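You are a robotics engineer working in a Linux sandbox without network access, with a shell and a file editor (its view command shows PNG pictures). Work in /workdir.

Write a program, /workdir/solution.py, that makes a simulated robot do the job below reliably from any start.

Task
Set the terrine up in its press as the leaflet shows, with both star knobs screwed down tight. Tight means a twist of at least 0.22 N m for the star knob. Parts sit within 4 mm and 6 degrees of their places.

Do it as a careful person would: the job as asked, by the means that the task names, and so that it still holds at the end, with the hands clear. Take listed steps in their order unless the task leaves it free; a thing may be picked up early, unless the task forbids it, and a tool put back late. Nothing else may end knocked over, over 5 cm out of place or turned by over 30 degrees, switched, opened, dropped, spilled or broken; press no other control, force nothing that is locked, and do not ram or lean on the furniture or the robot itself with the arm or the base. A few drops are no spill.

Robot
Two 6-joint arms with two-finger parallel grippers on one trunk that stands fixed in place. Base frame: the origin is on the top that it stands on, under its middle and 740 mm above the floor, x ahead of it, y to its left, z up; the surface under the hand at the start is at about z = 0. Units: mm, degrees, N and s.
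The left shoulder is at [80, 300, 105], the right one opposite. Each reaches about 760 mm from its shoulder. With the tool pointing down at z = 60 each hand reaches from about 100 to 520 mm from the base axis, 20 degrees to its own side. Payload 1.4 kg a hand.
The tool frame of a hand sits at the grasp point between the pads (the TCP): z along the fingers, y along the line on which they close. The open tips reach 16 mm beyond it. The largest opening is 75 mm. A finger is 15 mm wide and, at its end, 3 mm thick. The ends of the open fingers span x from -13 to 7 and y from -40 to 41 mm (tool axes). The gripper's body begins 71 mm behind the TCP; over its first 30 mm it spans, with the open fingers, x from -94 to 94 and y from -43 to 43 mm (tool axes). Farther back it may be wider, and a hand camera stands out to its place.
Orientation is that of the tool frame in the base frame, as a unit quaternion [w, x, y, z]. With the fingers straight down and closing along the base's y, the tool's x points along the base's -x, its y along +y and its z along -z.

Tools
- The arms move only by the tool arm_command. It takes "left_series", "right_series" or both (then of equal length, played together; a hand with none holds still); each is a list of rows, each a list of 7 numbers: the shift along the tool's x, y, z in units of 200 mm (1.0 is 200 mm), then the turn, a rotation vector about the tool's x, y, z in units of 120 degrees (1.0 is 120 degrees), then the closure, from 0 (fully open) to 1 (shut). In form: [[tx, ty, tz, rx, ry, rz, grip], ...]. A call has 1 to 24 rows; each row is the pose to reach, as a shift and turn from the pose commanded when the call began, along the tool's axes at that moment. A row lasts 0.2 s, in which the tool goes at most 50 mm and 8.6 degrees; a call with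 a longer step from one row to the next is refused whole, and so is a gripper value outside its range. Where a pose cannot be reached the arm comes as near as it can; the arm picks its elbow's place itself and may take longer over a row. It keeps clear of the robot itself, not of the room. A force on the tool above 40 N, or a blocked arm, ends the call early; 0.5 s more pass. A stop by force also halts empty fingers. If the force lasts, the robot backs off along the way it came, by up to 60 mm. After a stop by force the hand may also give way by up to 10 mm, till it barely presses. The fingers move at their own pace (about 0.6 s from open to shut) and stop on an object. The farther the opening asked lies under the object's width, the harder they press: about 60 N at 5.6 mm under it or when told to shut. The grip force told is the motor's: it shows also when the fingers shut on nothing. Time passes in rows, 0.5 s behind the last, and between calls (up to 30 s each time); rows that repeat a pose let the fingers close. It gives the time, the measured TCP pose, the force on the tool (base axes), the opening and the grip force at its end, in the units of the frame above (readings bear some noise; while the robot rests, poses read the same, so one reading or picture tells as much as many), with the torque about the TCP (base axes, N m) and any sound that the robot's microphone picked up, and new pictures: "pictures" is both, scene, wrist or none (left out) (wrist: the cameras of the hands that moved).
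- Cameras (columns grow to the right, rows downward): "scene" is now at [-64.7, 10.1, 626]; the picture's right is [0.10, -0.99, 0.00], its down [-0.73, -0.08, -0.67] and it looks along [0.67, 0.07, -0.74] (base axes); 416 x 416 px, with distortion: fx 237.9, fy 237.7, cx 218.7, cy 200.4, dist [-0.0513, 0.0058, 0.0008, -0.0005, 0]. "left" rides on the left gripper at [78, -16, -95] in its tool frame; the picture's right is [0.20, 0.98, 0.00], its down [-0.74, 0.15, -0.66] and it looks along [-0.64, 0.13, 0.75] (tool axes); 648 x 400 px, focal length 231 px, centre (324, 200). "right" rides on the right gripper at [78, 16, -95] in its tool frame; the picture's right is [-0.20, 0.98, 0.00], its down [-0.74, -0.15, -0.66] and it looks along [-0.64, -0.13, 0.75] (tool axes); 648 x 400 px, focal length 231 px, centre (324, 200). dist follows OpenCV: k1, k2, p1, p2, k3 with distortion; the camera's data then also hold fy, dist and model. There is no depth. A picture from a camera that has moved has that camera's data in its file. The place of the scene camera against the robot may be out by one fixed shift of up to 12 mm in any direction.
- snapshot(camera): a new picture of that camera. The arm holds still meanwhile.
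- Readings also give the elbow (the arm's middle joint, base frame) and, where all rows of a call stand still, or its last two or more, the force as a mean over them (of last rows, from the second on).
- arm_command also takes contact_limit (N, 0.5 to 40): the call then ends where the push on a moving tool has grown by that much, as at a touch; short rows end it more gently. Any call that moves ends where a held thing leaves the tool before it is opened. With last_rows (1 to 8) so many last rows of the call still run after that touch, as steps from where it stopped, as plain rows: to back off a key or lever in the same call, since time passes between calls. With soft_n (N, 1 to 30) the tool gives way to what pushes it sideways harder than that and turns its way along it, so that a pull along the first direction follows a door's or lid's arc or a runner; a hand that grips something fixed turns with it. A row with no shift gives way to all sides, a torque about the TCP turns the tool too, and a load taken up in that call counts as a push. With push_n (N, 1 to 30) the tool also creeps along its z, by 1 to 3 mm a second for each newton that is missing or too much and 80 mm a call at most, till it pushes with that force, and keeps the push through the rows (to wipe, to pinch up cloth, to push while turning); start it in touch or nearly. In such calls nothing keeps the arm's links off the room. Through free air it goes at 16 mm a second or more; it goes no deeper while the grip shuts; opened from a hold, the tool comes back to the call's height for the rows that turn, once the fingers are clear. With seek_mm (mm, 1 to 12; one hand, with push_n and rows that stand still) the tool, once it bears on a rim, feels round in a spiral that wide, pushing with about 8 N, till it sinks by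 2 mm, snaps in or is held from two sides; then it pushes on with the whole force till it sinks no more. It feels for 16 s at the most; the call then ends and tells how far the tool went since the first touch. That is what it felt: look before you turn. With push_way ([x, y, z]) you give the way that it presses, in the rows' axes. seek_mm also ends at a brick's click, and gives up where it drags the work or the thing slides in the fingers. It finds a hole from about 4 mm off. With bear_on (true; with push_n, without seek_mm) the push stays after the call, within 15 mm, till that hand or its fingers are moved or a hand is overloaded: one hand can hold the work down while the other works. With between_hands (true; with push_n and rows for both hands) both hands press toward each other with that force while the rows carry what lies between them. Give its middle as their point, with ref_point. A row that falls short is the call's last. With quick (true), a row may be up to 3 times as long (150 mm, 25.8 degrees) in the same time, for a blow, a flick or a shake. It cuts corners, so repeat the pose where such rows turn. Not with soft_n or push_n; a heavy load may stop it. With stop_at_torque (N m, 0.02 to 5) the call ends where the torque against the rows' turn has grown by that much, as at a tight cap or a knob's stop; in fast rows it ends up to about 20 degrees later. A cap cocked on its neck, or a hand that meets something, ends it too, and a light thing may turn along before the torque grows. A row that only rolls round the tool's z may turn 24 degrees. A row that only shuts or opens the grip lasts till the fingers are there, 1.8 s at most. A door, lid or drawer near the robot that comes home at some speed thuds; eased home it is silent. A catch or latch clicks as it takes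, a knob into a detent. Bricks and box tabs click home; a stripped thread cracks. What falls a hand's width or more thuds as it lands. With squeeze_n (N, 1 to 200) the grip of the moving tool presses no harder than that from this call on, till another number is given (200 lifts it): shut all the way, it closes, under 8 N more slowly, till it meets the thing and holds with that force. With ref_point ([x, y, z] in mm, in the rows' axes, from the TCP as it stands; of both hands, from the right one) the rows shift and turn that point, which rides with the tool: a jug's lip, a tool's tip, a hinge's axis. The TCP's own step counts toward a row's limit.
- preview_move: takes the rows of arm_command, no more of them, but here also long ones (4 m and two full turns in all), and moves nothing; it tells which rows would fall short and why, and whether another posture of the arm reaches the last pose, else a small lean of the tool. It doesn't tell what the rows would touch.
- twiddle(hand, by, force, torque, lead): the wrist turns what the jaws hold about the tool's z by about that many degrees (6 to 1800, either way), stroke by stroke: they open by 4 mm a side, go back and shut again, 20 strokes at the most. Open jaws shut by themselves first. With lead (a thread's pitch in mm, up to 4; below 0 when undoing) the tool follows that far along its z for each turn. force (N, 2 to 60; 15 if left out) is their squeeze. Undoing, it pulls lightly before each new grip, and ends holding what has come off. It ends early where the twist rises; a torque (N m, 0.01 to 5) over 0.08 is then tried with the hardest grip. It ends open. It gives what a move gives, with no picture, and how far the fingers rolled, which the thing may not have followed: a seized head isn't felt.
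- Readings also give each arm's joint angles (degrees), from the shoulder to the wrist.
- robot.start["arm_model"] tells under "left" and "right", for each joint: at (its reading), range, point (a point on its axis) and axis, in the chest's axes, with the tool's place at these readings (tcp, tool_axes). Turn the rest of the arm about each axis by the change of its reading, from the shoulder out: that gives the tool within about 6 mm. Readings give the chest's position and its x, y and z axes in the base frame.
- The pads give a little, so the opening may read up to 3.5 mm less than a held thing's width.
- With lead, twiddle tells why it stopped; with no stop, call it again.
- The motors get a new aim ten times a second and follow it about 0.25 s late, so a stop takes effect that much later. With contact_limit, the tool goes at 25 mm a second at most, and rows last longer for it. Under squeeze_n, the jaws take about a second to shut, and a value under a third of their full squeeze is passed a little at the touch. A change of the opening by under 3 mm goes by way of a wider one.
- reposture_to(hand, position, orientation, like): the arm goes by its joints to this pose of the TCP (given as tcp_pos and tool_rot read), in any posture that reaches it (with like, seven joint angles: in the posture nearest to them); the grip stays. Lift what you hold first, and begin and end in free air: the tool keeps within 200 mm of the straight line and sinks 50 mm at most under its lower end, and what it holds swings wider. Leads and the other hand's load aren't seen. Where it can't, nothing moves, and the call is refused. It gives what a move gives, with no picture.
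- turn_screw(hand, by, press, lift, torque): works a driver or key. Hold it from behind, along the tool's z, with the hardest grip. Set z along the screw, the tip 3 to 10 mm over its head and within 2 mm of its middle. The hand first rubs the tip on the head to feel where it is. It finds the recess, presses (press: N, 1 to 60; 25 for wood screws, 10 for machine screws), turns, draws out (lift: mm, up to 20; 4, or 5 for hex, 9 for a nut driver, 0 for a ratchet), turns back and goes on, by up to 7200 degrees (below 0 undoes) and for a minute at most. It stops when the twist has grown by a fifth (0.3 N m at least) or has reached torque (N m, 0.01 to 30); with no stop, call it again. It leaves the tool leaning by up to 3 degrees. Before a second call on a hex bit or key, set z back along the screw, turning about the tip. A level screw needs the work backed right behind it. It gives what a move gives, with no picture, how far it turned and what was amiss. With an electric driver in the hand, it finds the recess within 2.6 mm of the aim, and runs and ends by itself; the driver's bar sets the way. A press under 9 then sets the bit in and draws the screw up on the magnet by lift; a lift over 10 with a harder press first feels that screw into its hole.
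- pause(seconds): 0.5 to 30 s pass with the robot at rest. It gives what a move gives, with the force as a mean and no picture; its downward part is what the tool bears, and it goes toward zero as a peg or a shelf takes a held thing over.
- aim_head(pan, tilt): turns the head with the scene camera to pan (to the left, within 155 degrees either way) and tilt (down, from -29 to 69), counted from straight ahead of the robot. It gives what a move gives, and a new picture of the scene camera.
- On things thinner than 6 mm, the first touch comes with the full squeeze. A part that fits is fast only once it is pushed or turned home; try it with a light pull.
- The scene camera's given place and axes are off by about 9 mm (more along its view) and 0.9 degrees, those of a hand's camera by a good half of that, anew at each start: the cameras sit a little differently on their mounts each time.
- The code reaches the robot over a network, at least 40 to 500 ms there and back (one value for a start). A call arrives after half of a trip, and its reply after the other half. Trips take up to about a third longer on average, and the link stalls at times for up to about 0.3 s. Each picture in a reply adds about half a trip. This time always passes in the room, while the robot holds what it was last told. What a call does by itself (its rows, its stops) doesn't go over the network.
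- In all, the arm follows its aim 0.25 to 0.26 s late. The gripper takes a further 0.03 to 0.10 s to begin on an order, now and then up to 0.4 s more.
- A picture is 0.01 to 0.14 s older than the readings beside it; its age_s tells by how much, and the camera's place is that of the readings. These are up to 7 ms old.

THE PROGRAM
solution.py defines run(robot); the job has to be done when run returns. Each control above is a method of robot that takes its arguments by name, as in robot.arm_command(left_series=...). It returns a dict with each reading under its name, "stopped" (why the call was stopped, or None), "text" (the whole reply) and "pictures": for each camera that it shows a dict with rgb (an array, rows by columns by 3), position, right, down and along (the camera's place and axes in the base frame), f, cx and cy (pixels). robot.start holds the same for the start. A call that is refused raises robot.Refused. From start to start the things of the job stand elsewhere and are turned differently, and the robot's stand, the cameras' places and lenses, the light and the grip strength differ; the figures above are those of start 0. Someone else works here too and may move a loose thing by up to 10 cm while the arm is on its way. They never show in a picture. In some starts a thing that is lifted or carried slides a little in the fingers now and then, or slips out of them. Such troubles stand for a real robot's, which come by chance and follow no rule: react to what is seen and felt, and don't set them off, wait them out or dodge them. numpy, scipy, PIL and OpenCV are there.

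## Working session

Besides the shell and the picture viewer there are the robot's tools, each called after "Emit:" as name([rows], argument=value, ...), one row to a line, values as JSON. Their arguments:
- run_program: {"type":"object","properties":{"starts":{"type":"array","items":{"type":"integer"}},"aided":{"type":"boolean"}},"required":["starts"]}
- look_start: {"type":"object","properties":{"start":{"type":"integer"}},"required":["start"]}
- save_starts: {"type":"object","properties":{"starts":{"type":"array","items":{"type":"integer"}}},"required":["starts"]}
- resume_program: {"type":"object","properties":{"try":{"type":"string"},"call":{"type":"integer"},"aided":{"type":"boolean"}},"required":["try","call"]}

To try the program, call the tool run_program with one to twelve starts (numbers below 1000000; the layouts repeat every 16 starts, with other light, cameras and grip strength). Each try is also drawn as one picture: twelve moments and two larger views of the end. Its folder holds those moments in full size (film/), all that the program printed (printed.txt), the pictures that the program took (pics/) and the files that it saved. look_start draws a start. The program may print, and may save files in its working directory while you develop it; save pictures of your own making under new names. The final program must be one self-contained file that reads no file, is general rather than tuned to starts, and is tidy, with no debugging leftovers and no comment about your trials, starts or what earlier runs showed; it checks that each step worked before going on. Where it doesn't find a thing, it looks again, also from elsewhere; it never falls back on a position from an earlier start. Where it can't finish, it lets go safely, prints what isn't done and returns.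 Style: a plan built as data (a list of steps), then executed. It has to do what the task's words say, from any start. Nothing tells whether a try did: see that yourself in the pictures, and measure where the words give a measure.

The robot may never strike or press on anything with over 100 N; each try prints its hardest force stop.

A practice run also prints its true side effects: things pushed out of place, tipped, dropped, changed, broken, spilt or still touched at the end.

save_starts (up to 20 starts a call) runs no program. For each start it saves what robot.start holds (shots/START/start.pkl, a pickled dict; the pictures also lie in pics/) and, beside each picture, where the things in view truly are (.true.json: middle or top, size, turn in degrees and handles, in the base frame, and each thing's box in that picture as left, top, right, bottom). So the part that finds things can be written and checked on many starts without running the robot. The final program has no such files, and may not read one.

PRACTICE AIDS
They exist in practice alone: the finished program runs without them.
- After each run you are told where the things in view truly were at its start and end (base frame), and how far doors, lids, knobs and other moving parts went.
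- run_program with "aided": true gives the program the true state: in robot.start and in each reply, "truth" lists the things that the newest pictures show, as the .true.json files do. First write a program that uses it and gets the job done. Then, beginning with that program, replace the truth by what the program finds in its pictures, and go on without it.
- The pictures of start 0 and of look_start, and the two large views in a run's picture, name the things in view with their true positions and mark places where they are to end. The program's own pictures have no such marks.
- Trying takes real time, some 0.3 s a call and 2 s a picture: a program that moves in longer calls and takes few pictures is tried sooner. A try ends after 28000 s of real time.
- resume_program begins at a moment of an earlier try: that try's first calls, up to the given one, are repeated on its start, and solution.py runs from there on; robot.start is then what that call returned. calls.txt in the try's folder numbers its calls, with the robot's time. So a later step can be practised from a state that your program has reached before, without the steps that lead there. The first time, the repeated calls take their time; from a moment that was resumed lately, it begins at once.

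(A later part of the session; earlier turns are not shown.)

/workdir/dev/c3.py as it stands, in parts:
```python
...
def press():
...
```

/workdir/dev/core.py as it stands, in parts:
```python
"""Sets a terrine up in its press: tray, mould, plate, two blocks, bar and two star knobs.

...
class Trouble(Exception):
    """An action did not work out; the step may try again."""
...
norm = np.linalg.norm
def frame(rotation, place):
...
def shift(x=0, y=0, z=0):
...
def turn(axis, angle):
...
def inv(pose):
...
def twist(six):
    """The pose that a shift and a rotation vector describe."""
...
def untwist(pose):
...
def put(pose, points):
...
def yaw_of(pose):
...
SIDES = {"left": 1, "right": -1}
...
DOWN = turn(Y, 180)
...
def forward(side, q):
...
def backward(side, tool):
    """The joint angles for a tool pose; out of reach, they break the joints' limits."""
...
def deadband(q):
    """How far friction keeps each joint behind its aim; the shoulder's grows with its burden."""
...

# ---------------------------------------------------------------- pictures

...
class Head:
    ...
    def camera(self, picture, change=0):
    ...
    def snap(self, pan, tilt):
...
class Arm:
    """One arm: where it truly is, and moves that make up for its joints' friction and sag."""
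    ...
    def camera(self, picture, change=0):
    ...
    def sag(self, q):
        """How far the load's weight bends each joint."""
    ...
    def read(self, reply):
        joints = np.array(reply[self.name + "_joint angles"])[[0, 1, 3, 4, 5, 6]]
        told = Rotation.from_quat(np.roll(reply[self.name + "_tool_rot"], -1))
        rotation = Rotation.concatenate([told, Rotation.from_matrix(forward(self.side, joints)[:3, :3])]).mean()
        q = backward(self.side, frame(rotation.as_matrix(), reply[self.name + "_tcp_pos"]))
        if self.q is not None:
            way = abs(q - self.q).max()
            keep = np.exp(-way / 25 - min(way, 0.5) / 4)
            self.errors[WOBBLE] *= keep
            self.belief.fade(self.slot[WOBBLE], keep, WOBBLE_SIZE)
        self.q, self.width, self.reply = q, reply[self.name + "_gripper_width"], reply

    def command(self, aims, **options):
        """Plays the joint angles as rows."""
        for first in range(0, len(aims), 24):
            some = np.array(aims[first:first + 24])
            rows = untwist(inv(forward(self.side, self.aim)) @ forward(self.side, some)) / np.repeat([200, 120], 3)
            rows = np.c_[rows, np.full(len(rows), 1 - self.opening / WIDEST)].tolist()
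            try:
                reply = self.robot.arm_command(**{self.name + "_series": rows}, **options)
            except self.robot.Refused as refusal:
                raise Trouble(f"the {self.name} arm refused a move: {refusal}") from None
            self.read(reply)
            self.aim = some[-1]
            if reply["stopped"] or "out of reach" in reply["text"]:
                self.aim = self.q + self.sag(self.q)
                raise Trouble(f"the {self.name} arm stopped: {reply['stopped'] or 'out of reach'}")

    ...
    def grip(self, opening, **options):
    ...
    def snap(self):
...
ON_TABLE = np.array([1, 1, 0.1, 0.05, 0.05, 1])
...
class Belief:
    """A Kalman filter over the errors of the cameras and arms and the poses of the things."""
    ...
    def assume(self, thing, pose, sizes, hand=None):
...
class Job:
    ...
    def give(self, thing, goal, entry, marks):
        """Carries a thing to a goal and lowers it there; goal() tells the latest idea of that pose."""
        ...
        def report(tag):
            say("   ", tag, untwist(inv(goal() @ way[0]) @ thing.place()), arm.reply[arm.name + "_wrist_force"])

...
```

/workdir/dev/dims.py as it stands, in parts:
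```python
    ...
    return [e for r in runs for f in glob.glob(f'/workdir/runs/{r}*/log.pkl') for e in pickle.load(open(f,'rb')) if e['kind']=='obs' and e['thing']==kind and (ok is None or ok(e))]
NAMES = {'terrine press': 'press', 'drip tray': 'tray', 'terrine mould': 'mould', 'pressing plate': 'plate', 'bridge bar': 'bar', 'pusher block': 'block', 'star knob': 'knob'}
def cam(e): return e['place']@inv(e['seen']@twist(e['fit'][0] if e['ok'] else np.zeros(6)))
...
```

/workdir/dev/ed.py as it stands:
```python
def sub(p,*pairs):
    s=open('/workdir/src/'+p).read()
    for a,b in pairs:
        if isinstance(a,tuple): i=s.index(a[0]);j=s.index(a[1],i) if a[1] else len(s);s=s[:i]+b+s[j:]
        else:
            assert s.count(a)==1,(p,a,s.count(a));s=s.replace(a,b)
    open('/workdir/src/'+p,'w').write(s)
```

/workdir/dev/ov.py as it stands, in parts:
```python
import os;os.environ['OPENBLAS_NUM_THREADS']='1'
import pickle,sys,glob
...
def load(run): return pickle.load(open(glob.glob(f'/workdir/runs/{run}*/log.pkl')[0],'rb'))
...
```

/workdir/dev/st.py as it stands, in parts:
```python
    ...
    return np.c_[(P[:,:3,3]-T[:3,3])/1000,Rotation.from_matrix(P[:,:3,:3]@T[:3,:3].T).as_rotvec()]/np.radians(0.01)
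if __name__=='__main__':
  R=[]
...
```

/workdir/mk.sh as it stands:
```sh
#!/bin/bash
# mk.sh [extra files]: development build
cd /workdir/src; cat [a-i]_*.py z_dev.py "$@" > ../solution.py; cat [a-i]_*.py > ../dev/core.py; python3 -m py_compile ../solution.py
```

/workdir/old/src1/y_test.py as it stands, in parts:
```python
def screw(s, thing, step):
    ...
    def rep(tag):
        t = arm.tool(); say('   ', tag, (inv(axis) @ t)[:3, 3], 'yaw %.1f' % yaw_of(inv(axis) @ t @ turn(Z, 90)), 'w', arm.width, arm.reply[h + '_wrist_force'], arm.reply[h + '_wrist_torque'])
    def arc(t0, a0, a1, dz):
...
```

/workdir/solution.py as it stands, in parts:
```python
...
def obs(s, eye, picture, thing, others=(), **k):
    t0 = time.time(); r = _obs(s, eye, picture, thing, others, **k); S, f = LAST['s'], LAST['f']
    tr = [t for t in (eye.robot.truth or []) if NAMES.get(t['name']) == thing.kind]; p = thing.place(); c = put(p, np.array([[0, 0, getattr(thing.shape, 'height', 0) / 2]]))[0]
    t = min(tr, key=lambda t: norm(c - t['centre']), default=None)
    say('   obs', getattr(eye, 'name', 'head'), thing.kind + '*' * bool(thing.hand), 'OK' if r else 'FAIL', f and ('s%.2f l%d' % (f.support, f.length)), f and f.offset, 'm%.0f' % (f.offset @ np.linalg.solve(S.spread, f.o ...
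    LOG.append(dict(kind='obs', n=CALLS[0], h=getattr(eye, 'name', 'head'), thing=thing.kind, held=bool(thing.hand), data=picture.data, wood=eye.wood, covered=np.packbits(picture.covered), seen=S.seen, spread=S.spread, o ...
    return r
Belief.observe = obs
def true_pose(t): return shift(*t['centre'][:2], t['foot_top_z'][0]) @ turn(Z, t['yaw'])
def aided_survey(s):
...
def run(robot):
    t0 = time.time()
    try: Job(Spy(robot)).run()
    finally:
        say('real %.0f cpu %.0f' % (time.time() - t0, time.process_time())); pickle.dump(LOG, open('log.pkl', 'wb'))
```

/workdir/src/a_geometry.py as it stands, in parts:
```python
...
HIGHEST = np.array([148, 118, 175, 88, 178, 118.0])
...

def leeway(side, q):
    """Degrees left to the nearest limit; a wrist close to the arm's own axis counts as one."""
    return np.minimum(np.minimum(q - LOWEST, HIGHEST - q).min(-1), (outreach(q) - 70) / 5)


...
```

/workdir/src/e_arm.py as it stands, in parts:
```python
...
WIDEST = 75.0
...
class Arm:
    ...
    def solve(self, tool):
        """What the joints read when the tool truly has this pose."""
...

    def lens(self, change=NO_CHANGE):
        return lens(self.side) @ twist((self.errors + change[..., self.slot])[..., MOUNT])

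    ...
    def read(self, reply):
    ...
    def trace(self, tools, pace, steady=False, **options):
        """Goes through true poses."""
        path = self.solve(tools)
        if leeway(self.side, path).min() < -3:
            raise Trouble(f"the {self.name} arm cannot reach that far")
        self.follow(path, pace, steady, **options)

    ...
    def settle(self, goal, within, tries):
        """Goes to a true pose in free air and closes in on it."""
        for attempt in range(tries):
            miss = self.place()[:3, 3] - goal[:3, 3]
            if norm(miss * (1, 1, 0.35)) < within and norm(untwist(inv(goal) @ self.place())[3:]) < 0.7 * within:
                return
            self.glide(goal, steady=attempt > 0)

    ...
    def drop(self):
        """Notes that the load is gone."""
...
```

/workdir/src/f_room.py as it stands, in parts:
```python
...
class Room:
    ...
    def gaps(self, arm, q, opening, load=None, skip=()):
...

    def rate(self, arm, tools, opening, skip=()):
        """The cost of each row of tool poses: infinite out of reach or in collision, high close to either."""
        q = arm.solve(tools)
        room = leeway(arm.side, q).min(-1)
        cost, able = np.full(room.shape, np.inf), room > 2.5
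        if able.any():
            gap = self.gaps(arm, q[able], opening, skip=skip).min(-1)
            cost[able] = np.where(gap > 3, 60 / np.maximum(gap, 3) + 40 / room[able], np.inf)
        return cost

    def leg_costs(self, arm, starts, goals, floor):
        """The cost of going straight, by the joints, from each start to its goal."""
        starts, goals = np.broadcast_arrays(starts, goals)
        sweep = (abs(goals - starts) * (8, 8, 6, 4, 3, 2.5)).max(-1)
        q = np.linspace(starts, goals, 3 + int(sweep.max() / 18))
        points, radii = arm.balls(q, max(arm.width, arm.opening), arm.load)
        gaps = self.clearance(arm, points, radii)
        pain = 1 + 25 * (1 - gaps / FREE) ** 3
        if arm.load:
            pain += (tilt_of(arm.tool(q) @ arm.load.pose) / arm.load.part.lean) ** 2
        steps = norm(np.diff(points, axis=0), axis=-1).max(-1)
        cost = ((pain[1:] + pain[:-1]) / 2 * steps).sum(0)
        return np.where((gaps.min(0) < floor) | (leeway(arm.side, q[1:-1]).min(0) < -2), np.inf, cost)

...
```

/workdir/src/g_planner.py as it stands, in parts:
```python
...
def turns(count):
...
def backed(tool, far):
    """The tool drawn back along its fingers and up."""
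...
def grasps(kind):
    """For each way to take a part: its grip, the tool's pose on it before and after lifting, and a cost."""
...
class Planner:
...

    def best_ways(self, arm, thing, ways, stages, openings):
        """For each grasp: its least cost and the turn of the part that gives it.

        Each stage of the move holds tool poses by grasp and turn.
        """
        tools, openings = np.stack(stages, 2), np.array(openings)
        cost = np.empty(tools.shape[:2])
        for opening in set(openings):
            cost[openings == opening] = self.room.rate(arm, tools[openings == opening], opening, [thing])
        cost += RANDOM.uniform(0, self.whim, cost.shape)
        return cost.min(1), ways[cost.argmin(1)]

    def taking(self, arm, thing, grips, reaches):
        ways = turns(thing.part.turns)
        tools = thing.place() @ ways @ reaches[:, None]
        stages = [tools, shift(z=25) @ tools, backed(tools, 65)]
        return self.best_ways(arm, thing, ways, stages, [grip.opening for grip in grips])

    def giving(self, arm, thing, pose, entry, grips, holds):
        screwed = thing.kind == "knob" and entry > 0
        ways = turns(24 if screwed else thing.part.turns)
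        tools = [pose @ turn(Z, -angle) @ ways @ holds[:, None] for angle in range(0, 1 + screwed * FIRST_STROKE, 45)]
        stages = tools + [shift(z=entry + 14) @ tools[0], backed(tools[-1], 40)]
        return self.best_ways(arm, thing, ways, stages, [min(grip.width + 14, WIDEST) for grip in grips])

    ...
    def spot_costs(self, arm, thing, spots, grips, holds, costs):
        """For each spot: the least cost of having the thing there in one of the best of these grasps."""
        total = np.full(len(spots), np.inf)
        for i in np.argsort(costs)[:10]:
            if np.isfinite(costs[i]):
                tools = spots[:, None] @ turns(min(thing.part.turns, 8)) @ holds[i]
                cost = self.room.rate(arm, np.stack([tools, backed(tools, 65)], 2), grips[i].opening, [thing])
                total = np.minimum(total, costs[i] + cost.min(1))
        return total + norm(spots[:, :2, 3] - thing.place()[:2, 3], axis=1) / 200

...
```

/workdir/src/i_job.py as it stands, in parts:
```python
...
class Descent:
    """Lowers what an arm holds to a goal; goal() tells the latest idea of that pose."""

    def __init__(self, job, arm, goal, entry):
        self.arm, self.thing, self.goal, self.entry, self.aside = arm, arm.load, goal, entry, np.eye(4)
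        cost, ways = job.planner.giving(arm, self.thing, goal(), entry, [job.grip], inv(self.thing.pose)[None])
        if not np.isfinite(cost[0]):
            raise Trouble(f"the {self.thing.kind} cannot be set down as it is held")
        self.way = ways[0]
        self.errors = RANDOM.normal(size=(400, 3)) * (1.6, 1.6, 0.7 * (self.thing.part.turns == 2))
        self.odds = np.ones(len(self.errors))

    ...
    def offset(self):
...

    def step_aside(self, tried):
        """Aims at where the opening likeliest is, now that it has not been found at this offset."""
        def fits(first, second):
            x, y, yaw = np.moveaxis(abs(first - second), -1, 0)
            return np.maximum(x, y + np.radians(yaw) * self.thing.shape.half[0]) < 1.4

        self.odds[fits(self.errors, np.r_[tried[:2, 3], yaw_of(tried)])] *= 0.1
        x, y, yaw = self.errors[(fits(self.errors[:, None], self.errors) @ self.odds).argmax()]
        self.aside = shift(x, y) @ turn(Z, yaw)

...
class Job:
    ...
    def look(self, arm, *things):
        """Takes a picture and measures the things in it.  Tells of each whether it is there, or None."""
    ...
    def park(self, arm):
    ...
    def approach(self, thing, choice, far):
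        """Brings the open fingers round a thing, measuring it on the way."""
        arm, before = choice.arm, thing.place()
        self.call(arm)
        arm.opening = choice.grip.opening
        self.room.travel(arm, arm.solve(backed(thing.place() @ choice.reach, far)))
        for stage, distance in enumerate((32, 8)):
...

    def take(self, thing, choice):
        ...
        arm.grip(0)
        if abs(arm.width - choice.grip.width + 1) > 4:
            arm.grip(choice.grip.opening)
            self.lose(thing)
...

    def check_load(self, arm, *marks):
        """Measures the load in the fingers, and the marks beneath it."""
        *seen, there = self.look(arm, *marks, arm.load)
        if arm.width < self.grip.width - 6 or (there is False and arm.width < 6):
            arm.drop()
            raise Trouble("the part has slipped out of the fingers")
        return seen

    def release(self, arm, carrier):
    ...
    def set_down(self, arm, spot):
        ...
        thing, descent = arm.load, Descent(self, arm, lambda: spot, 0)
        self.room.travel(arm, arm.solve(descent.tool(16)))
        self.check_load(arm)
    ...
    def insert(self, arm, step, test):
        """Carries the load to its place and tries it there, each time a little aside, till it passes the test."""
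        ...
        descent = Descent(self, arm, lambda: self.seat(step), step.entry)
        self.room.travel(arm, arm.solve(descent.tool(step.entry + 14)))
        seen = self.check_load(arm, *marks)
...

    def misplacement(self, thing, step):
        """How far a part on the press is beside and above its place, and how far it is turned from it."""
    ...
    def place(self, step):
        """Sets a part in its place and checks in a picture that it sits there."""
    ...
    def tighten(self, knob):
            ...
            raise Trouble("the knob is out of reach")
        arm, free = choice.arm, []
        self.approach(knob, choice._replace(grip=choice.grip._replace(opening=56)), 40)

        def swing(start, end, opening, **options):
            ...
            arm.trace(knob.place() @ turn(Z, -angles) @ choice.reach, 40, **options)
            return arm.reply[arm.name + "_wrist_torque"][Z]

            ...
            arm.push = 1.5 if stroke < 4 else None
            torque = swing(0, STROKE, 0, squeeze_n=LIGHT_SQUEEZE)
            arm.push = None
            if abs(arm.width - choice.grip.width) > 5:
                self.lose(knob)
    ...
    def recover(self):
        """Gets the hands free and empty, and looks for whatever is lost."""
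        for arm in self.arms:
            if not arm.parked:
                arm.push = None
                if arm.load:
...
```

```bash
cd /workdir/dev && python3 - <<'E'
from ed import sub
sub('i_job.py',('if abs(arm.width - choice.grip.width + 1) > 4:','if not self.holds(arm):'),
('''        *seen, there = self.look(arm, *marks, arm.load)
        if arm.width < self.grip.width - 6 or (there is False and arm.width < 6):
            arm.drop()
            raise Trouble("the part has slipped out of the fingers")
        return seen
''','''        if not self.holds(arm):
            arm.drop()
            raise Trouble("the part has slipped out of the fingers")
        return self.look(arm, *marks, arm.load)[:-1]

    def holds(self, arm):
        return max(self.grip.width - 5, 1) < arm.width < self.grip.width + 4
'''),
('''        arm, free = choice.arm, []
''','''        arm, self.grip, free = choice.arm, choice.grip, []
'''),
('if abs(arm.width - choice.grip.width) > 5:','if not self.holds(arm):'))
E
cat > /workdir/src/z_dev.py <<'E'


import pickle, time, copy, traceback, sys
np.set_printoptions(precision=1, suppress=True, linewidth=250)
LOG, CALLS, NOW = [], [0], {}
NAMES = {'terrine press': 'press', 'drip tray': 'tray', 'terrine mould': 'mould', 'pressing plate': 'plate', 'bridge bar': 'bar', 'pusher block': 'block', 'star knob': 'knob'}
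OUT = open('say.txt', 'w')
_print = print
def say(*a): _print('[%d]' % CALLS[0], *[round(float(x), 2) if isinstance(x, float) else x for x in a], file=OUT, flush=True)
def print(*a): say('PRINT', *a); _print('[%d]' % CALLS[0], *[str(x)[:130] for x in a])
class Spy:
    def __init__(s, r): s.r = r; s.start = r.start; s.Refused = r.Refused; s.truth = r.start.get('truth')
    def __getattr__(s, n):
        def f(**k):
            o = getattr(s.r, n)(**k); CALLS[0] += 1
            if o.get('pictures'): s.truth = o.get('truth')
            odd = [l for l in o['text'].split('\n') if l and not l.startswith(('left_', 'right_', 'chest', 'head', 'time', 'left joints allow', 'right joints allow'))]
            if o.get('stopped') or (odd and n == 'arm_command'): say('   REPLY:', o.get('stopped'), odd)
            return o
        return f
def wrap(cls, name, after):
    old = getattr(cls, name)
    def new(s, *a, **k):
        t0 = time.process_time(); r = old(s, *a, **k); after(s, r, time.process_time() - t0, *a, **k); return r
    setattr(cls, name, new)
_cmd = Arm.command
def cmd(s, aims, **k):
    q0, a0 = s.q, s.aim
    try: _cmd(s, aims, **k)
    finally:
        who = [f.name for f in traceback.extract_stack(limit=7)[:-1] if f.name not in ('new', 'follow', 'trace')][-3:]
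        f, tq, d = s.reply[s.name + '_wrist_force'], s.reply[s.name + '_wrist_torque'], NOW.get('descent')
        LOG.append(dict(kind='move', n=CALLS[0], h=s.name, who=who, q0=q0, a0=a0, aims=np.array(aims), q=s.q, sag=s.bend, load=s.load and (s.load.kind, s.load.pose), w=s.width, f=f, tq=tq, err=s.errors.copy()))
        if d and s.load is d.thing and 'travel' not in who: say('      mv', '.'.join(who), untwist(d.offset()), 'F', f, 'w', s.width)
        elif 'tighten' in who: say('      mv', '.'.join(who), s.place()[:3, 3], 'yaw %.1f' % yaw_of(s.place() @ turn(Z, 90)), 'F', f, 'T', tq, 'w', s.width, s.reply[s.name + '_gripper_force'])
Arm.command = cmd
wrap(Descent, '__init__', lambda s, *a: NOW.update(descent=s))
wrap(Descent, 'step_aside', lambda s, *a: say('   ASIDE', untwist(s.aside)))
wrap(Job, 'misplacement', lambda s, r, t, th, step: say('   SEAT', th.kind, np.array(r), th.pose[:3, 3]))
def chosen(s, c, t, th, *a): say('CHOOSE', th.kind, c.cost, c.arm and (c.arm.name, c.grip[:4], untwist(inv(DOWN) @ c.reach)[3:]), '%.1fs' % t)
wrap(Planner, 'choose', chosen); wrap(Planner, 'turning', chosen)
wrap(Planner, 'relay', lambda s, r, t, *a: say('RELAY', r[0], r[1] is not None and (r[1][:2, 3], round(yaw_of(r[1]))), '%.1fs' % t))
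FITS = []
wrap(Sighting, 'fit', lambda s, f, t: FITS.append((s, f)))
_obs = Belief.observe
def obs(s, eye, picture, thing, others=(), *a, **k):
    t0 = time.process_time(); FITS.clear(); r = _obs(s, eye, picture, thing, others, *a, **k); S, f = FITS[0]
    tr = [t for t in (eye.robot.truth or []) if NAMES.get(t['name']) == thing.kind]; p = thing.place(); c = put(p, np.array([[0, 0, getattr(thing.shape, 'height', 0) / 2]]))[0]
    t = min(tr, key=lambda t: norm(c - t['centre']), default=None)
    say('   obs', getattr(eye, 'name', 'head'), thing.kind + '*' * thing.held, {True: 'OK', False: 'FAIL', None: 'none'}[r], f and ('s%.2f l%d' % (f.support, f.length)), f and f.offset, *['wide s%.2f' % g.support + (' %s' % g.offset if g.support > f.support + 0.1 else '') for _, g in FITS[1:] if g],
        'at', c, *(['err', c - t['centre'], 'yaw %.1f' % ((yaw_of(p) - t['yaw'] + 180 / getattr(thing.part, 'turns', 2)) % (360 / getattr(thing.part, 'turns', 2)) - 180 / getattr(thing.part, 'turns', 2)), 'tilt', t['tilt']] if t else []))
    if thing.kind != 'fingers': LOG.append(dict(kind='obs', n=CALLS[0], h=getattr(eye, 'name', 'head'), thing=thing.kind, held=thing.held, data=picture.data, wood=eye.wood, covered=np.packbits(picture.covered), seen=S.seen, spread=S.spread, others=[(o.kind, p) for o, (_, p) in zip(others, S.others)], fit=f and tuple(f), ok=bool(r), truth=eye.robot.truth, w=getattr(eye, 'width', 0), place=p, err=eye.errors.copy(), camera=eye.camera(picture)))
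    return r
Belief.observe = obs
wrap(Head, 'snap', lambda s, p, t, *a: LOG.append(dict(kind='scene', n=CALLS[0], data=p.data, wood=s.wood, truth=s.robot.truth, q=[arm.q for arm in NOW['job'].arms], aim=a)))
def true_pose(t): return shift(*t['centre'][:2], t['foot_top_z'][0]) @ turn(Z, t['yaw'])
def aided_survey(s):
    for arm in s.arms: s.park(arm)
    seen = {}
    for pan in (32, -32, 0):
        s.head.snap(pan, 52)
        for t in s.head.robot.truth: seen[t['name'], tuple(t['centre'])] = t
    seen = [t for t in seen.values() if t['name'] in NAMES]
    for th in s.things:
        if th.known:
            t = min([t for t in seen if NAMES[t['name']] == th.kind], key=lambda t: norm(th.place()[:2, 3] - t['centre'][:2]), default=None)
            if t: seen.remove(t)
    for th in s.things:
        t = next((t for t in seen if NAMES[t['name']] == th.kind), None)
        if th.pose is None and t:
            seen.remove(t); say('FOUND', t)
            if t['tilt'] > 20: print('lying', t); raise SystemExit
            s.belief.assume(th, true_pose(t), ON_TABLE * (3, 3, 1 + 50 * (t['foot_top_z'][0] > 0), 1, 1, 2 if th.kind != 'knob' else 10))
if not hasattr(Job, 'survey'): Job.survey = aided_survey
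def run(robot):
    t0 = time.time()
    try:
        NOW['job'] = job = Job(Spy(robot)); job.run()
    finally:
        print('real %.0f cpu %.0f' % (time.time() - t0, time.process_time())); pickle.dump(LOG, open('log.pkl', 'wb'))
E
cd /workdir && ./mk.sh && cat > dev/mock.py <<'E'
import os;os.environ['OPENBLAS_NUM_THREADS']='1'
import core,pickle,time,sys,json,glob,traceback
from core import *
np.set_printoptions(precision=1, suppress=True, linewidth=200)
NAMES = {'terrine press': 'press', 'drip tray': 'tray', 'terrine mould': 'mould', 'pressing plate': 'plate', 'bridge bar': 'bar', 'pusher block': 'block', 'star knob': 'knob'}
class Mock:
    class Refused(Exception): pass
    def __init__(s,i):
        s.start=pickle.load(open(f'/workdir/shots/{i}/start.pkl','rb'));s.o=dict(s.start);s.calls=s.rows=s.turns=0
        s.M={h:frame(Rotation.from_quat(np.roll(s.o[h+'_tool_rot'],-1)).as_matrix(),s.o[h+'_tcp_pos']) for h in SIDES}
    def arm_command(s,**k):
        s.calls+=1
        for h in SIDES:
            if h+'_series' in k:
                R=np.array(k[h+'_series']);s.rows+=len(R);P=s.M[h]@twist(R[:,:6]*np.repeat([200,120],3));d=untwist(inv(np.concatenate([s.M[h][None],P[:-1]]))@P)
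                if norm(d[:,:3],axis=1).max()>50 or norm(d[:,3:],axis=1).max()>8.6: raise s.Refused('step')
                s.M[h]=P[-1];arm=[a for a in s.job.arms if a.name==h][0]
                q=arm.q
                for qq in backward(SIDES[h],P): qq=qq-arm.sag(qq);q=np.clip(q,qq-deadband(qq),qq+deadband(qq))
                M=forward(SIDES[h],q);s.o[h+'_tcp_pos']=M[:3,3];s.o[h+'_tool_rot']=np.roll(Rotation.from_matrix(M[:3,:3]).as_quat(),1);s.o[h+'_joint angles']=np.insert(q,2,0)
                w=75*(1-R[-1,6]);s.o[h+'_gripper_width']=w if w>0 else s.job.grip.width-0.5
                s.turns+=k.get('squeeze_n',200)<50;s.o[h+'_wrist_torque']=[0,0,0.6*(s.turns%4==3)]
        return dict(s.o,stopped=None,text='')
    def aim_head(s,**k): return s.start
def layout(i):
    th={}
    for f in glob.glob(f'/workdir/shots/{i}/pics/*.true.json'):
        for t in json.load(open(f))['things']: th[(t['name'],tuple(t['centre']))]=t
    return list(th.values())
def survey(s):
    for t in layout(s.i):
        if t['name'] in NAMES:
            th = next((x for x in s.things if x.kind == NAMES[t['name']] and x.pose is None),None)
            if th: s.belief.assume(th, shift(*t['centre'][:2],0)@turn(Z,t['yaw']), ON_TABLE)
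    for th in s.things:
        if th.pose is None: s.belief.assume(th,shift(300,-330,0),ON_TABLE)
    if hasattr(s,'extra'): s.extra()
Job.survey=survey;Job.look=lambda s,arm,*t:[True]*len(t);Arm.see_fingers=lambda s:0
_b=Descent.bites;Descent.bites=lambda s:_b(s) or True
def wrap(cls, name, after):
    old = getattr(cls, name)
    def new(s, *a, **k):
        r = old(s, *a, **k); after(s, r, *a, **k); return r
    setattr(cls, name, new)
def tilt(c): return round(np.degrees(np.arccos(-c.reach[2,2])))
wrap(Job,'take',lambda s,r,th,c: print(th.kind,c.arm.name[0],'%.0f/%d'%(c.cost,tilt(c)),end=' | '))
wrap(Planner,'turning',lambda s,c,th: print('turn',c.arm and c.arm.name[0],'%.0f/%d'%(c.cost,c.arm and tilt(c)),end=' | '))
wrap(Planner,'relay',lambda s,r,*a: print('relay %.0f'%r[0],end=' '))
if __name__=='__main__':
  for i in map(int,sys.argv[1:]):
    r=Mock(i);j=r.job=Job(r);j.i=i;t=time.time()
    try: j.run()
    except Exception: print(traceback.format_exc()[-700:])
    print('== start',i,'calls',r.calls,'rows',r.rows,'cpu %.0f'%(time.time()-t),flush=True)
E
cd dev && (python3 mock.py 0 1 2 3 4 5 6 7 > /tmp/m1 2>&1 & python3 mock.py 8 9 10 11 12 13 14 15 > /tmp/m2 2>&1; wait; cat /tmp/m1 /tmp/m2 | uniq | cut -c1-330 | head -70)
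```

```text
tray l 16/12 | mould l 32/18 | place mould: the mould does not sit well
relay 58 mould r 55/12 | place mould: the mould does not sit well
relay 56 mould l 45/12 | place mould: the mould does not sit well
relay 55 mould l 48/12 | place mould: the mould does not sit well
relay 63 mould l 48/12 | place mould: the mould does not sit well
relay 62 mould l 49/8 | plate r 18/24 | block r 12/18 | block r 14/24 | bar r 37/30 | place bar: the bar does not sit well
^^
  File "/workdir/dev/core.py", line 1429, in attempt
    self.recover()
    ~~~~~~~~~~~~^^
  File "/workdir/dev/core.py", line 1418, in recover
    arm.grip(min(max(arm.width + 15, arm.opening), WIDEST))
    ~~~~~~~~^^^^^^^^^^^^^^^^^^^^^^^^^^^^^^^^^^^^^^^^^^^^^^^
  File "/workdir/dev/core.py", line 786, in grip
    self.command([self.aim] * 2, squeeze_n=squeeze)
    ~~~~~~~~~~~~^^^^^^^^^^^^^^^^^^^^^^^^^^^^^^^^^^^
  File "/workdir/dev/core.py", line 726, in command
    aims, self.opened = [self.aim] * (self.opening != self.opened) + list(aims), self.opening
                        ~~~~~~~~~~~^~~~~~~~~~~~~~~~~~~~~~~~~~~~~~~
TypeError: can't multiply sequence by non-int of type 'numpy.bool'

== start 0 calls 224 rows 1708 cpu 13
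tray r 16/6 | relay 25 mould l 12/30 | mould r 16/0 | place mould: the mould does not sit well
mould r 32/6 | place mould: the mould does not sit well
mould r 34/12 | place mould: the mould does not sit well
mould r 35/6 | place mould: the mould does not sit well
mould r 35/0 | place mould: the mould does not sit well
mould r 32/6 | place mould: the mould does not sit well
mould r 35/0 | place mould: the mould does not sit well
not done Step(action='place', kind='mould', base='tray', follow=0.5, x=0, height=15, entry=16)
== start 1 calls 196 rows 1520 cpu 7
tray l 16/12 | mould l 15/6 | place mould: the mould does not sit well
mould l 36/6 | place mould: the mould does not sit well
mould l 37/6 | place mould: the mould does not sit well
mould l 43/6 | place mould: the mould does not sit well
relay 54 mould l 49/6 | place mould: the mould does not sit well
relay 51 mould l 47/6 | mould l 22/6 | place mould: the mould does not sit well
relay 59 mould l 45/12 | place mould: the mould does not sit well
relay 59 mould l 50/6 | plate r 18/18 | place plate: the plate does not sit well
^^
  File "/workdir/dev/core.py", line 1429, in attempt
    self.recover()
    ~~~~~~~~~~~~^^
  File "/workdir/dev/core.py", line 1418, in recover
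    arm.grip(min(max(arm.width + 15, arm.opening), WIDEST))
    ~~~~~~~~^^^^^^^^^^^^^^^^^^^^^^^^^^^^^^^^^^^^^^^^^^^^^^^
  File "/workdir/dev/core.py", line 786, in grip
    self.command([self.aim] * 2, squeeze_n=squeeze)
    ~~~~~~~~~~~~^^^^^^^^^^^^^^^^^^^^^^^^^^^^^^^^^^^
  File "/workdir/dev/core.py", line 726, in command
    aims, self.opened = [self.aim] * (self.opening != self.opened) + list(aims), self.opening
                        ~~~~~~~~~~~^~~~~~~~~~~~~~~~~~~~~~~~~~~~~~~
TypeError: can't multiply sequence by non-int of type 'numpy.bool'

== start 2 calls 208 rows 1476 cpu 10
tray l 16/18 | mould l 37/18 | place mould: the mould does not sit well
place mould: the left arm cannot reach that far
mould l 43/12 | place mould: the mould does not sit well
relay 80 mould l 74/25 | place mould: the mould does not sit well
relay inf relay inf relay inf place mould: the mould cannot be brought to its place
not done Step(action='place', kind='mould', base='tray', follow=0.5, x=0, height=15, entry=16)
== start 3 calls 87 rows 692 cpu 12
tray l 19/18 | relay 63 mould l 43/25 | mould r 18/6 | place mould: the mould does not sit well
mould r 41/6 | place mould: the mould does not sit well
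mould r 42/6 | place mould: the mould does not sit well
mould r 41/6 | place mould: the mould does not sit well
relay 56 mould r 48/12 | place mould: the mould does not sit well
relay 55 mould r 47/12 | place mould: the mould does not sit well
relay 65 mould r 56/12 | place mould: the mould does not sit well
relay 65 mould r 57/6 | place mould: the mould does not sit well
```

```bash
cd /workdir/dev && python3 - <<'E'
from ed import sub
sub('e_arm.py',('''        aims, self.opened = [self.aim] * (self.opening != self.opened) + list(aims), self.opening
''','''        if self.opening != self.opened:
            aims, self.opened = [self.aim, *aims], self.opening
'''))
s=open('mock.py').read()
s=s.replace("def wrap(","Job.misplacement=lambda s,th,step:(setattr(th,'pose',shift(step.x,0,step.height)@turn(Z,180*round(yaw_of(th.pose)/180))),(0,0,0))[1]\n_s=Descent.sinks;Descent.sinks=lambda s:_s(s) or True\ndef wrap(",1)
open('mock.py','w').write(s)
E
cd .. && ./mk.sh && cat > dev/mockall.sh <<'E'
cd /workdir/dev; (python3 mock.py 0 1 2 3 4 5 6 7 > /tmp/m1 2>&1 & python3 mock.py 8 9 10 11 12 13 14 15 > /tmp/m2 2>&1; wait; cat /tmp/m1 /tmp/m2 | uniq | cut -c1-330 | head -70)
E
bash dev/mockall.sh
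```

```text
tray l 16/12 | mould l 31/18 | plate r 18/24 | block r 12/18 | block r 14/24 | bar r 37/30 | knob r 18/24 | turn r 11/18 | knob l 34/42 | fasten knob: the knob cannot be set down as it is held
knob l 33/42 | turn l 21/36 | == start 0 calls 197 rows 1699 cpu 5
tray r 16/6 | relay 25 mould l 12/30 | mould r 15/0 | plate r 33/36 | block r 13/18 | block r 15/18 | relay inf relay inf relay inf place bar: the bar cannot be brought to its place
relay inf relay inf relay inf place bar: the bar cannot be brought to its place
place bar: the right arm cannot reach that far
relay inf relay inf relay inf place bar: the bar cannot be brought to its place
not done Step(action='place', kind='bar', base='press', follow=0, x=0, height=110, entry=24)
== start 1 calls 117 rows 1076 cpu 16
tray l 16/12 | mould l 15/6 | plate r 18/18 | block r 14/24 | block r 12/18 | bar r 24/24 | knob l 20/18 | turn l 8/18 | knob r 22/24 | turn r 9/18 | == start 2 calls 190 rows 1777 cpu 4
tray l 16/18 | mould l 37/18 | plate r 37/48 | block l 17/24 | block l 30/42 | relay 56 bar l 26/12 | bar l 29/24 | knob r 34/42 | turn r 20/36 | knob l 25/30 | turn l 13/24 | == start 3 calls 211 rows 1985 cpu 5
tray l 19/18 | relay 63 mould l 43/25 | mould r 18/6 | plate r 19/30 | block r 13/18 | block r 13/18 | bar r 27/18 | knob r 27/36 | turn r 15/30 | knob r 15/18 | turn r 9/18 | == start 4 calls 196 rows 1748 cpu 6
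tray l 21/12 | relay 38 mould l 21/42 | mould l 14/0 | plate r 20/30 | block r 14/24 | block l 16/18 | bar l 23/24 | knob l 24/30 | turn l 15/30 | knob r 18/18 | turn r 8/18 | == start 5 calls 206 rows 1903 cpu 6
tray l 15/12 | mould l 34/18 | plate r 30/30 | block l 16/18 | block l 17/12 | bar l 28/18 | knob l 16/18 | turn l 8/18 | knob l 21/30 | turn l 9/18 | == start 6 calls 188 rows 1731 cpu 4
tray l 16/18 | mould l 36/18 | plate r 20/30 | block r 14/24 | block r 19/30 | bar l 38/36 | knob r 25/30 | turn r 13/24 | knob l 22/24 | turn l 11/24 | == start 7 calls 191 rows 1776 cpu 4
tray l 16/6 | mould l 32/18 | plate r 20/30 | block l 17/24 | block r 18/24 | bar l 23/18 | knob l 32/42 | turn l 19/36 | knob r 33/36 | turn l 15/18 | == start 8 calls 202 rows 1874 cpu 5
tray l 15/6 | mould l 13/0 | plate r 23/24 | block l 16/18 | block r 24/18 | bar l 24/12 | knob l 16/18 | turn l 8/18 | knob l 18/24 | turn l 11/24 | == start 9 calls 187 rows 1715 cpu 5
tray l 24/6 | relay 35 mould l 20/13 | mould r 14/0 | plate r 15/18 | block r 12/18 | block r 13/18 | bar r 23/24 | knob r 18/24 | turn r 10/18 | knob r 26/24 | turn r 12/18 | == start 10 calls 196 rows 1750 cpu 5
tray l 19/12 | mould l 45/13 | plate r 16/18 | block r 12/18 | block r 13/18 | bar r 20/18 | knob r 22/30 | turn r 12/24 | knob r 16/18 | turn r 8/18 | == start 11 calls 185 rows 1656 cpu 4
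tray l 16/6 | mould l 29/6 | plate r 25/30 | block l 15/18 | block r 17/24 | bar l 30/24 | knob l 16/18 | turn l 8/18 | knob r 25/24 | turn r 12/24 | == start 12 calls 193 rows 1800 cpu 5
tray r 16/12 | relay 40 mould l 25/25 | mould r 17/0 | plate r 14/18 | block r 13/18 | block r 14/18 | bar r 22/18 | knob r 19/24 | turn r 12/24 | knob r 15/18 | turn r 8/18 | == start 13 calls 194 rows 1734 cpu 5
tray l 15/12 | mould l 25/8 | plate l 16/18 | block l 12/18 | block r 17/24 | bar l 23/18 | knob l 22/30 | turn l 8/18 | relay 37 knob r 17/12 | knob l 24/24 | turn l 11/24 | == start 14 calls 199 rows 1762 cpu 5
tray r 20/24 | relay 32 mould l 19/30 | mould r 14/0 | plate r 14/18 | block r 12/18 | block r 13/18 | bar r 27/18 | knob r 19/24 | turn r 11/24 | knob r 15/18 | turn r 8/18 | == start 15 calls 191 rows 1691 cpu 5
```

```bash
cd /workdir/dev && cat > t3.py <<'E'
from mock import *
r=Mock(1);j=r.job=Job(r);j.i=1;j.survey()
G=j.planner.grasps['bar'];arm=j.arms[1]
P=j.press.place()
for i,(g,h,c) in enumerate(zip(G.grips,G.holds,G.costs)):
    if abs(G.reaches[i]-h).max()>1e-6: continue
    for w in turns(2):
        q=arm.solve(P@shift(z=np.array([110,138,148.]))@w@h)
        if leeway(-1,q).max()>-15: print(round(c),(w@h)[:3,2],leeway(-1,q),q[-1],j.room.gaps(arm,q,42))
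E
python3 t3.py
```

```text
4 [-0.6  0.  -0.8] [-11.5 -19.6 -23.3] [ -5.9  52.8  34.2 111.3  57.8  58.9] [-6.7 21.3 31.3]
4 [ 0.6 -0.  -0.8] [8.7 2.5 0.1] [ 29.9  34.   65.5  87.9 124.7 -77.9] [-6.7 21.3 31.3]
3 [-0.5  0.  -0.9] [ -8.2 -16.3 -19.8] [ -4.5  49.6  36.8 107.8  62.6  62.2] [ 5.3 33.2 43.2]
3 [ 0.5 -0.  -0.9] [ 8.9  2.4 -0. ] [ 28.1  33.   64.   88.  119.  -80.7] [ 5.3 33.2 43.2]
2 [-0.4  0.  -0.9] [ -5.5 -13.6 -17. ] [ -2.8  46.7  38.7 105.   67.6  65.2] [17.9 45.  45. ]
2 [ 0.4 -0.  -0.9] [ 8.5  1.9 -0.6] [ 26.1  32.3  62.2  88.6 113.2 -83.3] [17.9 45.  45. ]
1 [-0.3  0.  -1. ] [ -3.1 -11.2 -14.6] [ -1.   44.   40.6 102.6  72.8  68. ] [30.3 45.  45. ]
1 [ 0.3 -0.  -1. ] [ 7.9  1.1 -1.5] [ 24.   32.   60.1  89.5 107.3 -85.8] [30.3 45.  45. ]
0 [-0.2  0.  -1. ] [ -1.1  -9.  -12.4] [  1.   41.6  42.5 100.4  78.3  70.6] [42.6 45.  45. ]
0 [ 0.2 -0.  -1. ] [ 6.9 -0.1 -2.8] [ 21.7  32.   58.   90.8 101.4 -88.3] [42.6 45.  45. ]
0 [-0.1  0.  -1. ] [  0.7  -7.2 -10.5] [ 3.2 39.5 44.4 98.5 83.8 73.1] [45. 45. 45.]
0 [ 0.1 -0.  -1. ] [ 5.7 -1.5 -4.3] [ 19.3  32.4  55.7  92.3  95.4 -90.7] [45. 45. 45.]
0 [ 0.  0. -1.] [ 2.1 -5.8 -9. ] [ 5.5 37.7 45.8 97.  89.5 75.5] [45. 45. 45.]
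0 [-0.  0. -1.] [ 4.  -3.4 -6.3] [ 16.8  33.3  52.9  94.3  89.4 -93.2] [45. 45. 45.]
0 [ 0.1  0.  -1. ] [ 3.2 -4.6 -7.8] [ 7.9 36.1 47.3 95.8 95.4 77.8] [45. 45. 45.]
0 [-0.1  0.  -1. ] [ 2.  -5.6 -8.7] [ 14.3  34.5  49.9  96.7  83.5 -95.8] [45. 45. 45.]
0 [ 0.2  0.  -1. ] [ 4.  -3.7 -6.8] [ 10.4  34.9  48.8  94.8 101.3  80.2] [45. 45. 45.]
0 [-0.2  0.  -1. ] [ -0.3  -8.2 -11.4] [ 11.7  36.1  46.7  99.4  77.6 -98.5] [45. 45. 45.]
3 [ 0.3  0.  -1. ] [ 4.7 -2.9 -6. ] [ 12.9  33.9  50.4  94.  107.3  82.6] [45. 45. 45.]
3 [-0.3  0.  -1. ] [ -2.9 -11.1 -14.5] [   9.2   38.2   43.3  102.5   71.8 -101.4] [45. 45. 45.]
7 [ 0.4  0.  -0.9] [ 5.  -2.5 -5.4] [ 15.5  33.2  51.9  93.4 113.4  85.1] [38.4 45.  45. ]
7 [-0.4  0.  -0.9] [ -6.  -14.5 -18.2] [   6.7   40.7   39.5  106.2   66.2 -104.6] [38.4 45.  45. ]
11 [ 0.5  0.  -0.9] [ 5.1 -2.2 -5.1] [ 18.   32.8  53.4  93.1 119.4  87.7] [27.2 45.  45. ]
11 [-0.5  0.  -0.9] [ -9.5 -18.4 -22.5] [   4.3   43.8   35.2  110.5   60.8 -108. ] [27.2 45.  45. ]
16 [ 0.6  0.  -0.8] [ 4.8 -2.4 -5.2] [ 20.5  32.7  54.8  93.2 125.4  90.6] [17. 41. 45.]
16 [-0.6  0.  -0.8] [-13.6 -23.  -27.6] [   2.1   47.6   30.   115.6   55.6 -111.9] [17. 41. 45.]
```

```bash
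cd /workdir/src && sed -i -E 's/leeway\((arm|self)\.side, /leeway(/g; s/def leeway\(side, q\)/def leeway(q)/' *.py && cd ../dev && python3 - <<'E'
from ed import sub
sub('e_arm.py',
('''    def lens(self''','''    def posture(self, tool):
        """Like solve, but the tool leans outward, about its load, where the wrist's limit asks for that."""
        q = self.solve(tool)
        for _ in range(3):
            excess = np.clip(q[..., 3] - HIGHEST[3] + 1, 0, 20)
            pivot = frame(np.eye(3), (tool @ self.load.pose if self.load else tool)[..., :3, 3])
            pivot = pivot @ turn(Z, -self.side * q[..., 0])
            tool = pivot @ turn(Y, -excess / 1.35) @ inv(pivot) @ tool
            q = self.solve(tool)
        return q

    def lens(self'''),
('path = self.solve(tools)','path = self.posture(tools)'),
('''        for attempt in range(tries):
''','''        goal = self.tool(self.posture(goal))
        for attempt in range(tries):
'''))
sub('f_room.py',(('    def rate(self','    def leg_costs'),'''    def rate(self, arm, tools, opening, skip, give, slack=0):
        """The cost of each row of tool poses: infinite out of reach or in collision, high close to either.

        give tells for each pose of a row by how much it may ask for more than the wrist's limit.
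        """
        q = arm.solve(tools)
        room = leeway(q - np.outer(give, np.eye(6)[3])).min(-1) + slack
        cost, able = np.full(room.shape, np.inf), room > 2.5
        if able.any():
            gap = self.gaps(arm, q[able], opening, skip=skip).min(-1) + slack
            cost[able] = np.where(gap > 3, 60 / np.maximum(gap, 3) + 40 / room[able], np.inf)
        return cost + 0.5 * np.maximum(q[..., 3].max(-1) - HIGHEST[3], 0)

'''))
sub('g_planner.py',
('def best_ways(self, arm, thing, ways, stages, openings):','def best_ways(self, arm, thing, ways, stages, openings, slack=0):'),
('Each stage of the move holds tool poses by grasp and turn.','Each stage of the move holds tool poses, by grasp and turn, and their give.'),
('''        tools, openings = np.stack(stages, 2), np.array(openings)
''','''        poses, give = zip(*stages)
        tools, openings = np.stack(poses, 2), np.array(openings)
'''),
('''            cost[openings == opening] = self.room.rate(arm, tools[openings == opening], opening, [thing])
''','''            some = openings == opening
            cost[some] = self.room.rate(arm, tools[some], opening, [thing], give, slack)
'''),
('stages = [tools, shift(z=25) @ tools, backed(tools, 65)]','stages = [(tools, 0), (shift(z=25) @ tools, 7), (backed(tools, 65), 18)]'),
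('def giving(self, arm, thing, pose, entry, grips, holds):','def giving(self, arm, thing, pose, entry, grips, holds, slack=0):'),
('''        stages = tools + [shift(z=entry + 14) @ tools[0], backed(tools[-1], 40)]
        return self.best_ways(arm, thing, ways, stages, [min(grip.width + 14, WIDEST) for grip in grips])''',
'''        stages = [(tool, 0) for tool in tools] + [(backed(tools[-1], 40), 18)]
        stages.append((shift(z=entry + 14) @ tools[0], 12 if thing.kind == "bar" else 5))
        return self.best_ways(arm, thing, ways, stages, [min(grip.width + 14, WIDEST) for grip in grips], slack)'''),
('''        for arm in self.arms:
            cost, way = self.best_ways(arm, knob, ways, tools + [backed(tools[0], 40)], [56] * len(grips))
''','''        stages = [(tool, 0) for tool in tools] + [(backed(tools[0], 40), 18)]
        for arm in self.arms:
            cost, way = self.best_ways(arm, knob, ways, stages, [56] * len(grips))
'''),
('''                cost = self.room.rate(arm, np.stack([tools, backed(tools, 65)], 2), grips[i].opening, [thing])
''','''                stages = np.stack([tools, backed(tools, 65)], 2)
                cost = self.room.rate(arm, stages, grips[i].opening, [thing], (0, 18))
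'''))
sub('i_job.py',('[job.grip], inv(self.thing.pose)[None])','[job.grip], inv(self.thing.pose)[None], 3)'),
('arm.solve(backed(thing','arm.posture(backed(thing'),('arm.solve(descent.tool(16))','arm.posture(descent.tool(16))'),('arm.solve(descent.tool(step','arm.posture(descent.tool(step'))
E
cd .. && ./mk.sh && bash dev/mockall.sh
```

```text
tray l 15/12 | mould l 30/18 | plate r 17/24 | block r 11/18 | block r 13/18 | bar r 36/30 | knob r 13/18 | turn r 7/18 | knob l 34/42 | fasten knob: the knob cannot be set down as it is held
knob l 32/42 | turn l 22/36 | == start 0 calls 197 rows 1707 cpu 5
tray r 15/0 | relay 21 mould l 12/30 | mould r 13/0 | plate r 29/30 | block r 12/18 | block r 13/12 | bar r 23/18 | knob r 14/18 | turn r 7/18 | knob r 18/24 | turn r 11/24 | == start 1 calls 200 rows 1846 cpu 6
tray l 14/12 | mould l 10/0 | plate r 16/18 | block r 13/24 | block r 12/12 | bar r 20/18 | knob l 17/18 | turn l 6/18 | knob r 21/24 | turn r 7/18 | == start 2 calls 188 rows 1731 cpu 4
tray l 15/12 | mould l 33/18 | plate r 37/48 | block l 17/24 | block l 30/42 | bar l 33/36 | knob r 34/42 | turn r 19/36 | knob l 20/24 | turn l 11/24 | == start 3 calls 198 rows 1865 cpu 5
tray l 18/12 | relay 58 mould l 43/25 | mould r 13/0 | plate r 18/30 | block r 12/18 | block r 12/12 | bar r 20/18 | knob r 25/36 | turn l 15/18 | knob r 16/18 | turn r 7/18 | == start 4 calls 205 rows 1881 cpu 6
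tray l 19/6 | relay 33 mould l 21/42 | mould l 10/0 | plate r 20/30 | block r 14/24 | block l 15/18 | bar l 19/18 | knob r 22/24 | turn r 11/24 | knob l 17/18 | turn l 9/18 | == start 5 calls 211 rows 1967 cpu 6
tray l 14/6 | mould l 32/18 | plate r 29/30 | block l 15/18 | block l 16/6 | bar l 19/12 | knob l 14/18 | turn l 7/18 | knob r 20/18 | turn r 8/18 | == start 6 calls 193 rows 1793 cpu 5
tray l 15/12 | mould l 32/18 | plate r 20/30 | block r 13/18 | block r 19/30 | bar l 36/36 | knob r 20/24 | turn r 12/24 | knob l 20/24 | turn l 9/18 | == start 7 calls 191 rows 1745 cpu 5
tray l 15/6 | mould l 31/18 | plate r 20/30 | block l 17/24 | block r 18/24 | bar l 20/12 | knob l 31/42 | turn l 19/36 | knob r 29/36 | turn l 14/18 | == start 8 calls 200 rows 1854 cpu 5
tray l 14/6 | mould l 9/0 | plate r 18/18 | block l 15/18 | block r 19/12 | bar l 21/12 | knob l 13/18 | turn l 7/18 | knob l 14/18 | turn l 7/18 | == start 9 calls 194 rows 1849 cpu 5
tray l 19/0 | relay 20 mould l 8/6 | mould r 12/0 | plate r 13/12 | block r 11/12 | block r 12/18 | bar r 22/24 | knob r 14/18 | turn r 7/18 | knob r 16/18 | turn r 8/18 | == start 10 calls 194 rows 1735 cpu 6
tray l 18/12 | mould l 33/8 | plate r 15/12 | block r 11/12 | block r 11/18 | bar r 17/12 | knob r 18/24 | turn r 11/24 | knob r 13/18 | turn r 7/18 | == start 11 calls 185 rows 1668 cpu 4
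tray l 16/6 | mould l 21/6 | plate r 23/30 | block l 14/18 | block r 15/18 | bar l 23/18 | knob l 13/18 | turn l 7/18 | knob r 21/24 | turn r 11/18 | == start 12 calls 192 rows 1789 cpu 5
tray r 14/12 | relay 28 mould l 18/36 | mould r 12/0 | plate r 12/12 | block r 11/18 | block r 12/12 | bar r 18/12 | knob r 15/18 | turn r 7/18 | knob r 13/18 | turn r 7/18 | == start 13 calls 193 rows 1722 cpu 6
tray l 14/6 | mould l 12/6 | plate l 14/18 | block l 11/18 | block r 16/24 | bar r 22/18 | knob r 16/24 | turn r 9/18 | knob l 24/30 | turn l 10/18 | == start 14 calls 182 rows 1653 cpu 4
tray r 19/24 | relay 24 mould l 14/30 | mould r 14/0 | plate r 13/12 | block r 11/18 | block r 12/12 | bar r 18/12 | knob r 16/18 | turn r 8/18 | knob r 13/18 | turn r 7/18 | == start 15 calls 189 rows 1658 cpu 6
```

```bash
cd /workdir/dev && python3 - <<'E'
from ed import sub
sub('g_planner.py',('ways = turns(24 if screwed','ways = turns(40 if screwed'))
E
cd .. && ./mk.sh && cd dev && python3 mock.py 0 | cut -c1-300
```

```text
tray l 15/12 | mould l 30/18 | plate r 17/24 | block r 11/18 | block r 13/18 | bar r 36/30 | knob r 13/18 | turn r 7/18 | knob l 34/42 | turn l 20/36 | == start 0 calls 185 rows 1641 cpu 4
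```

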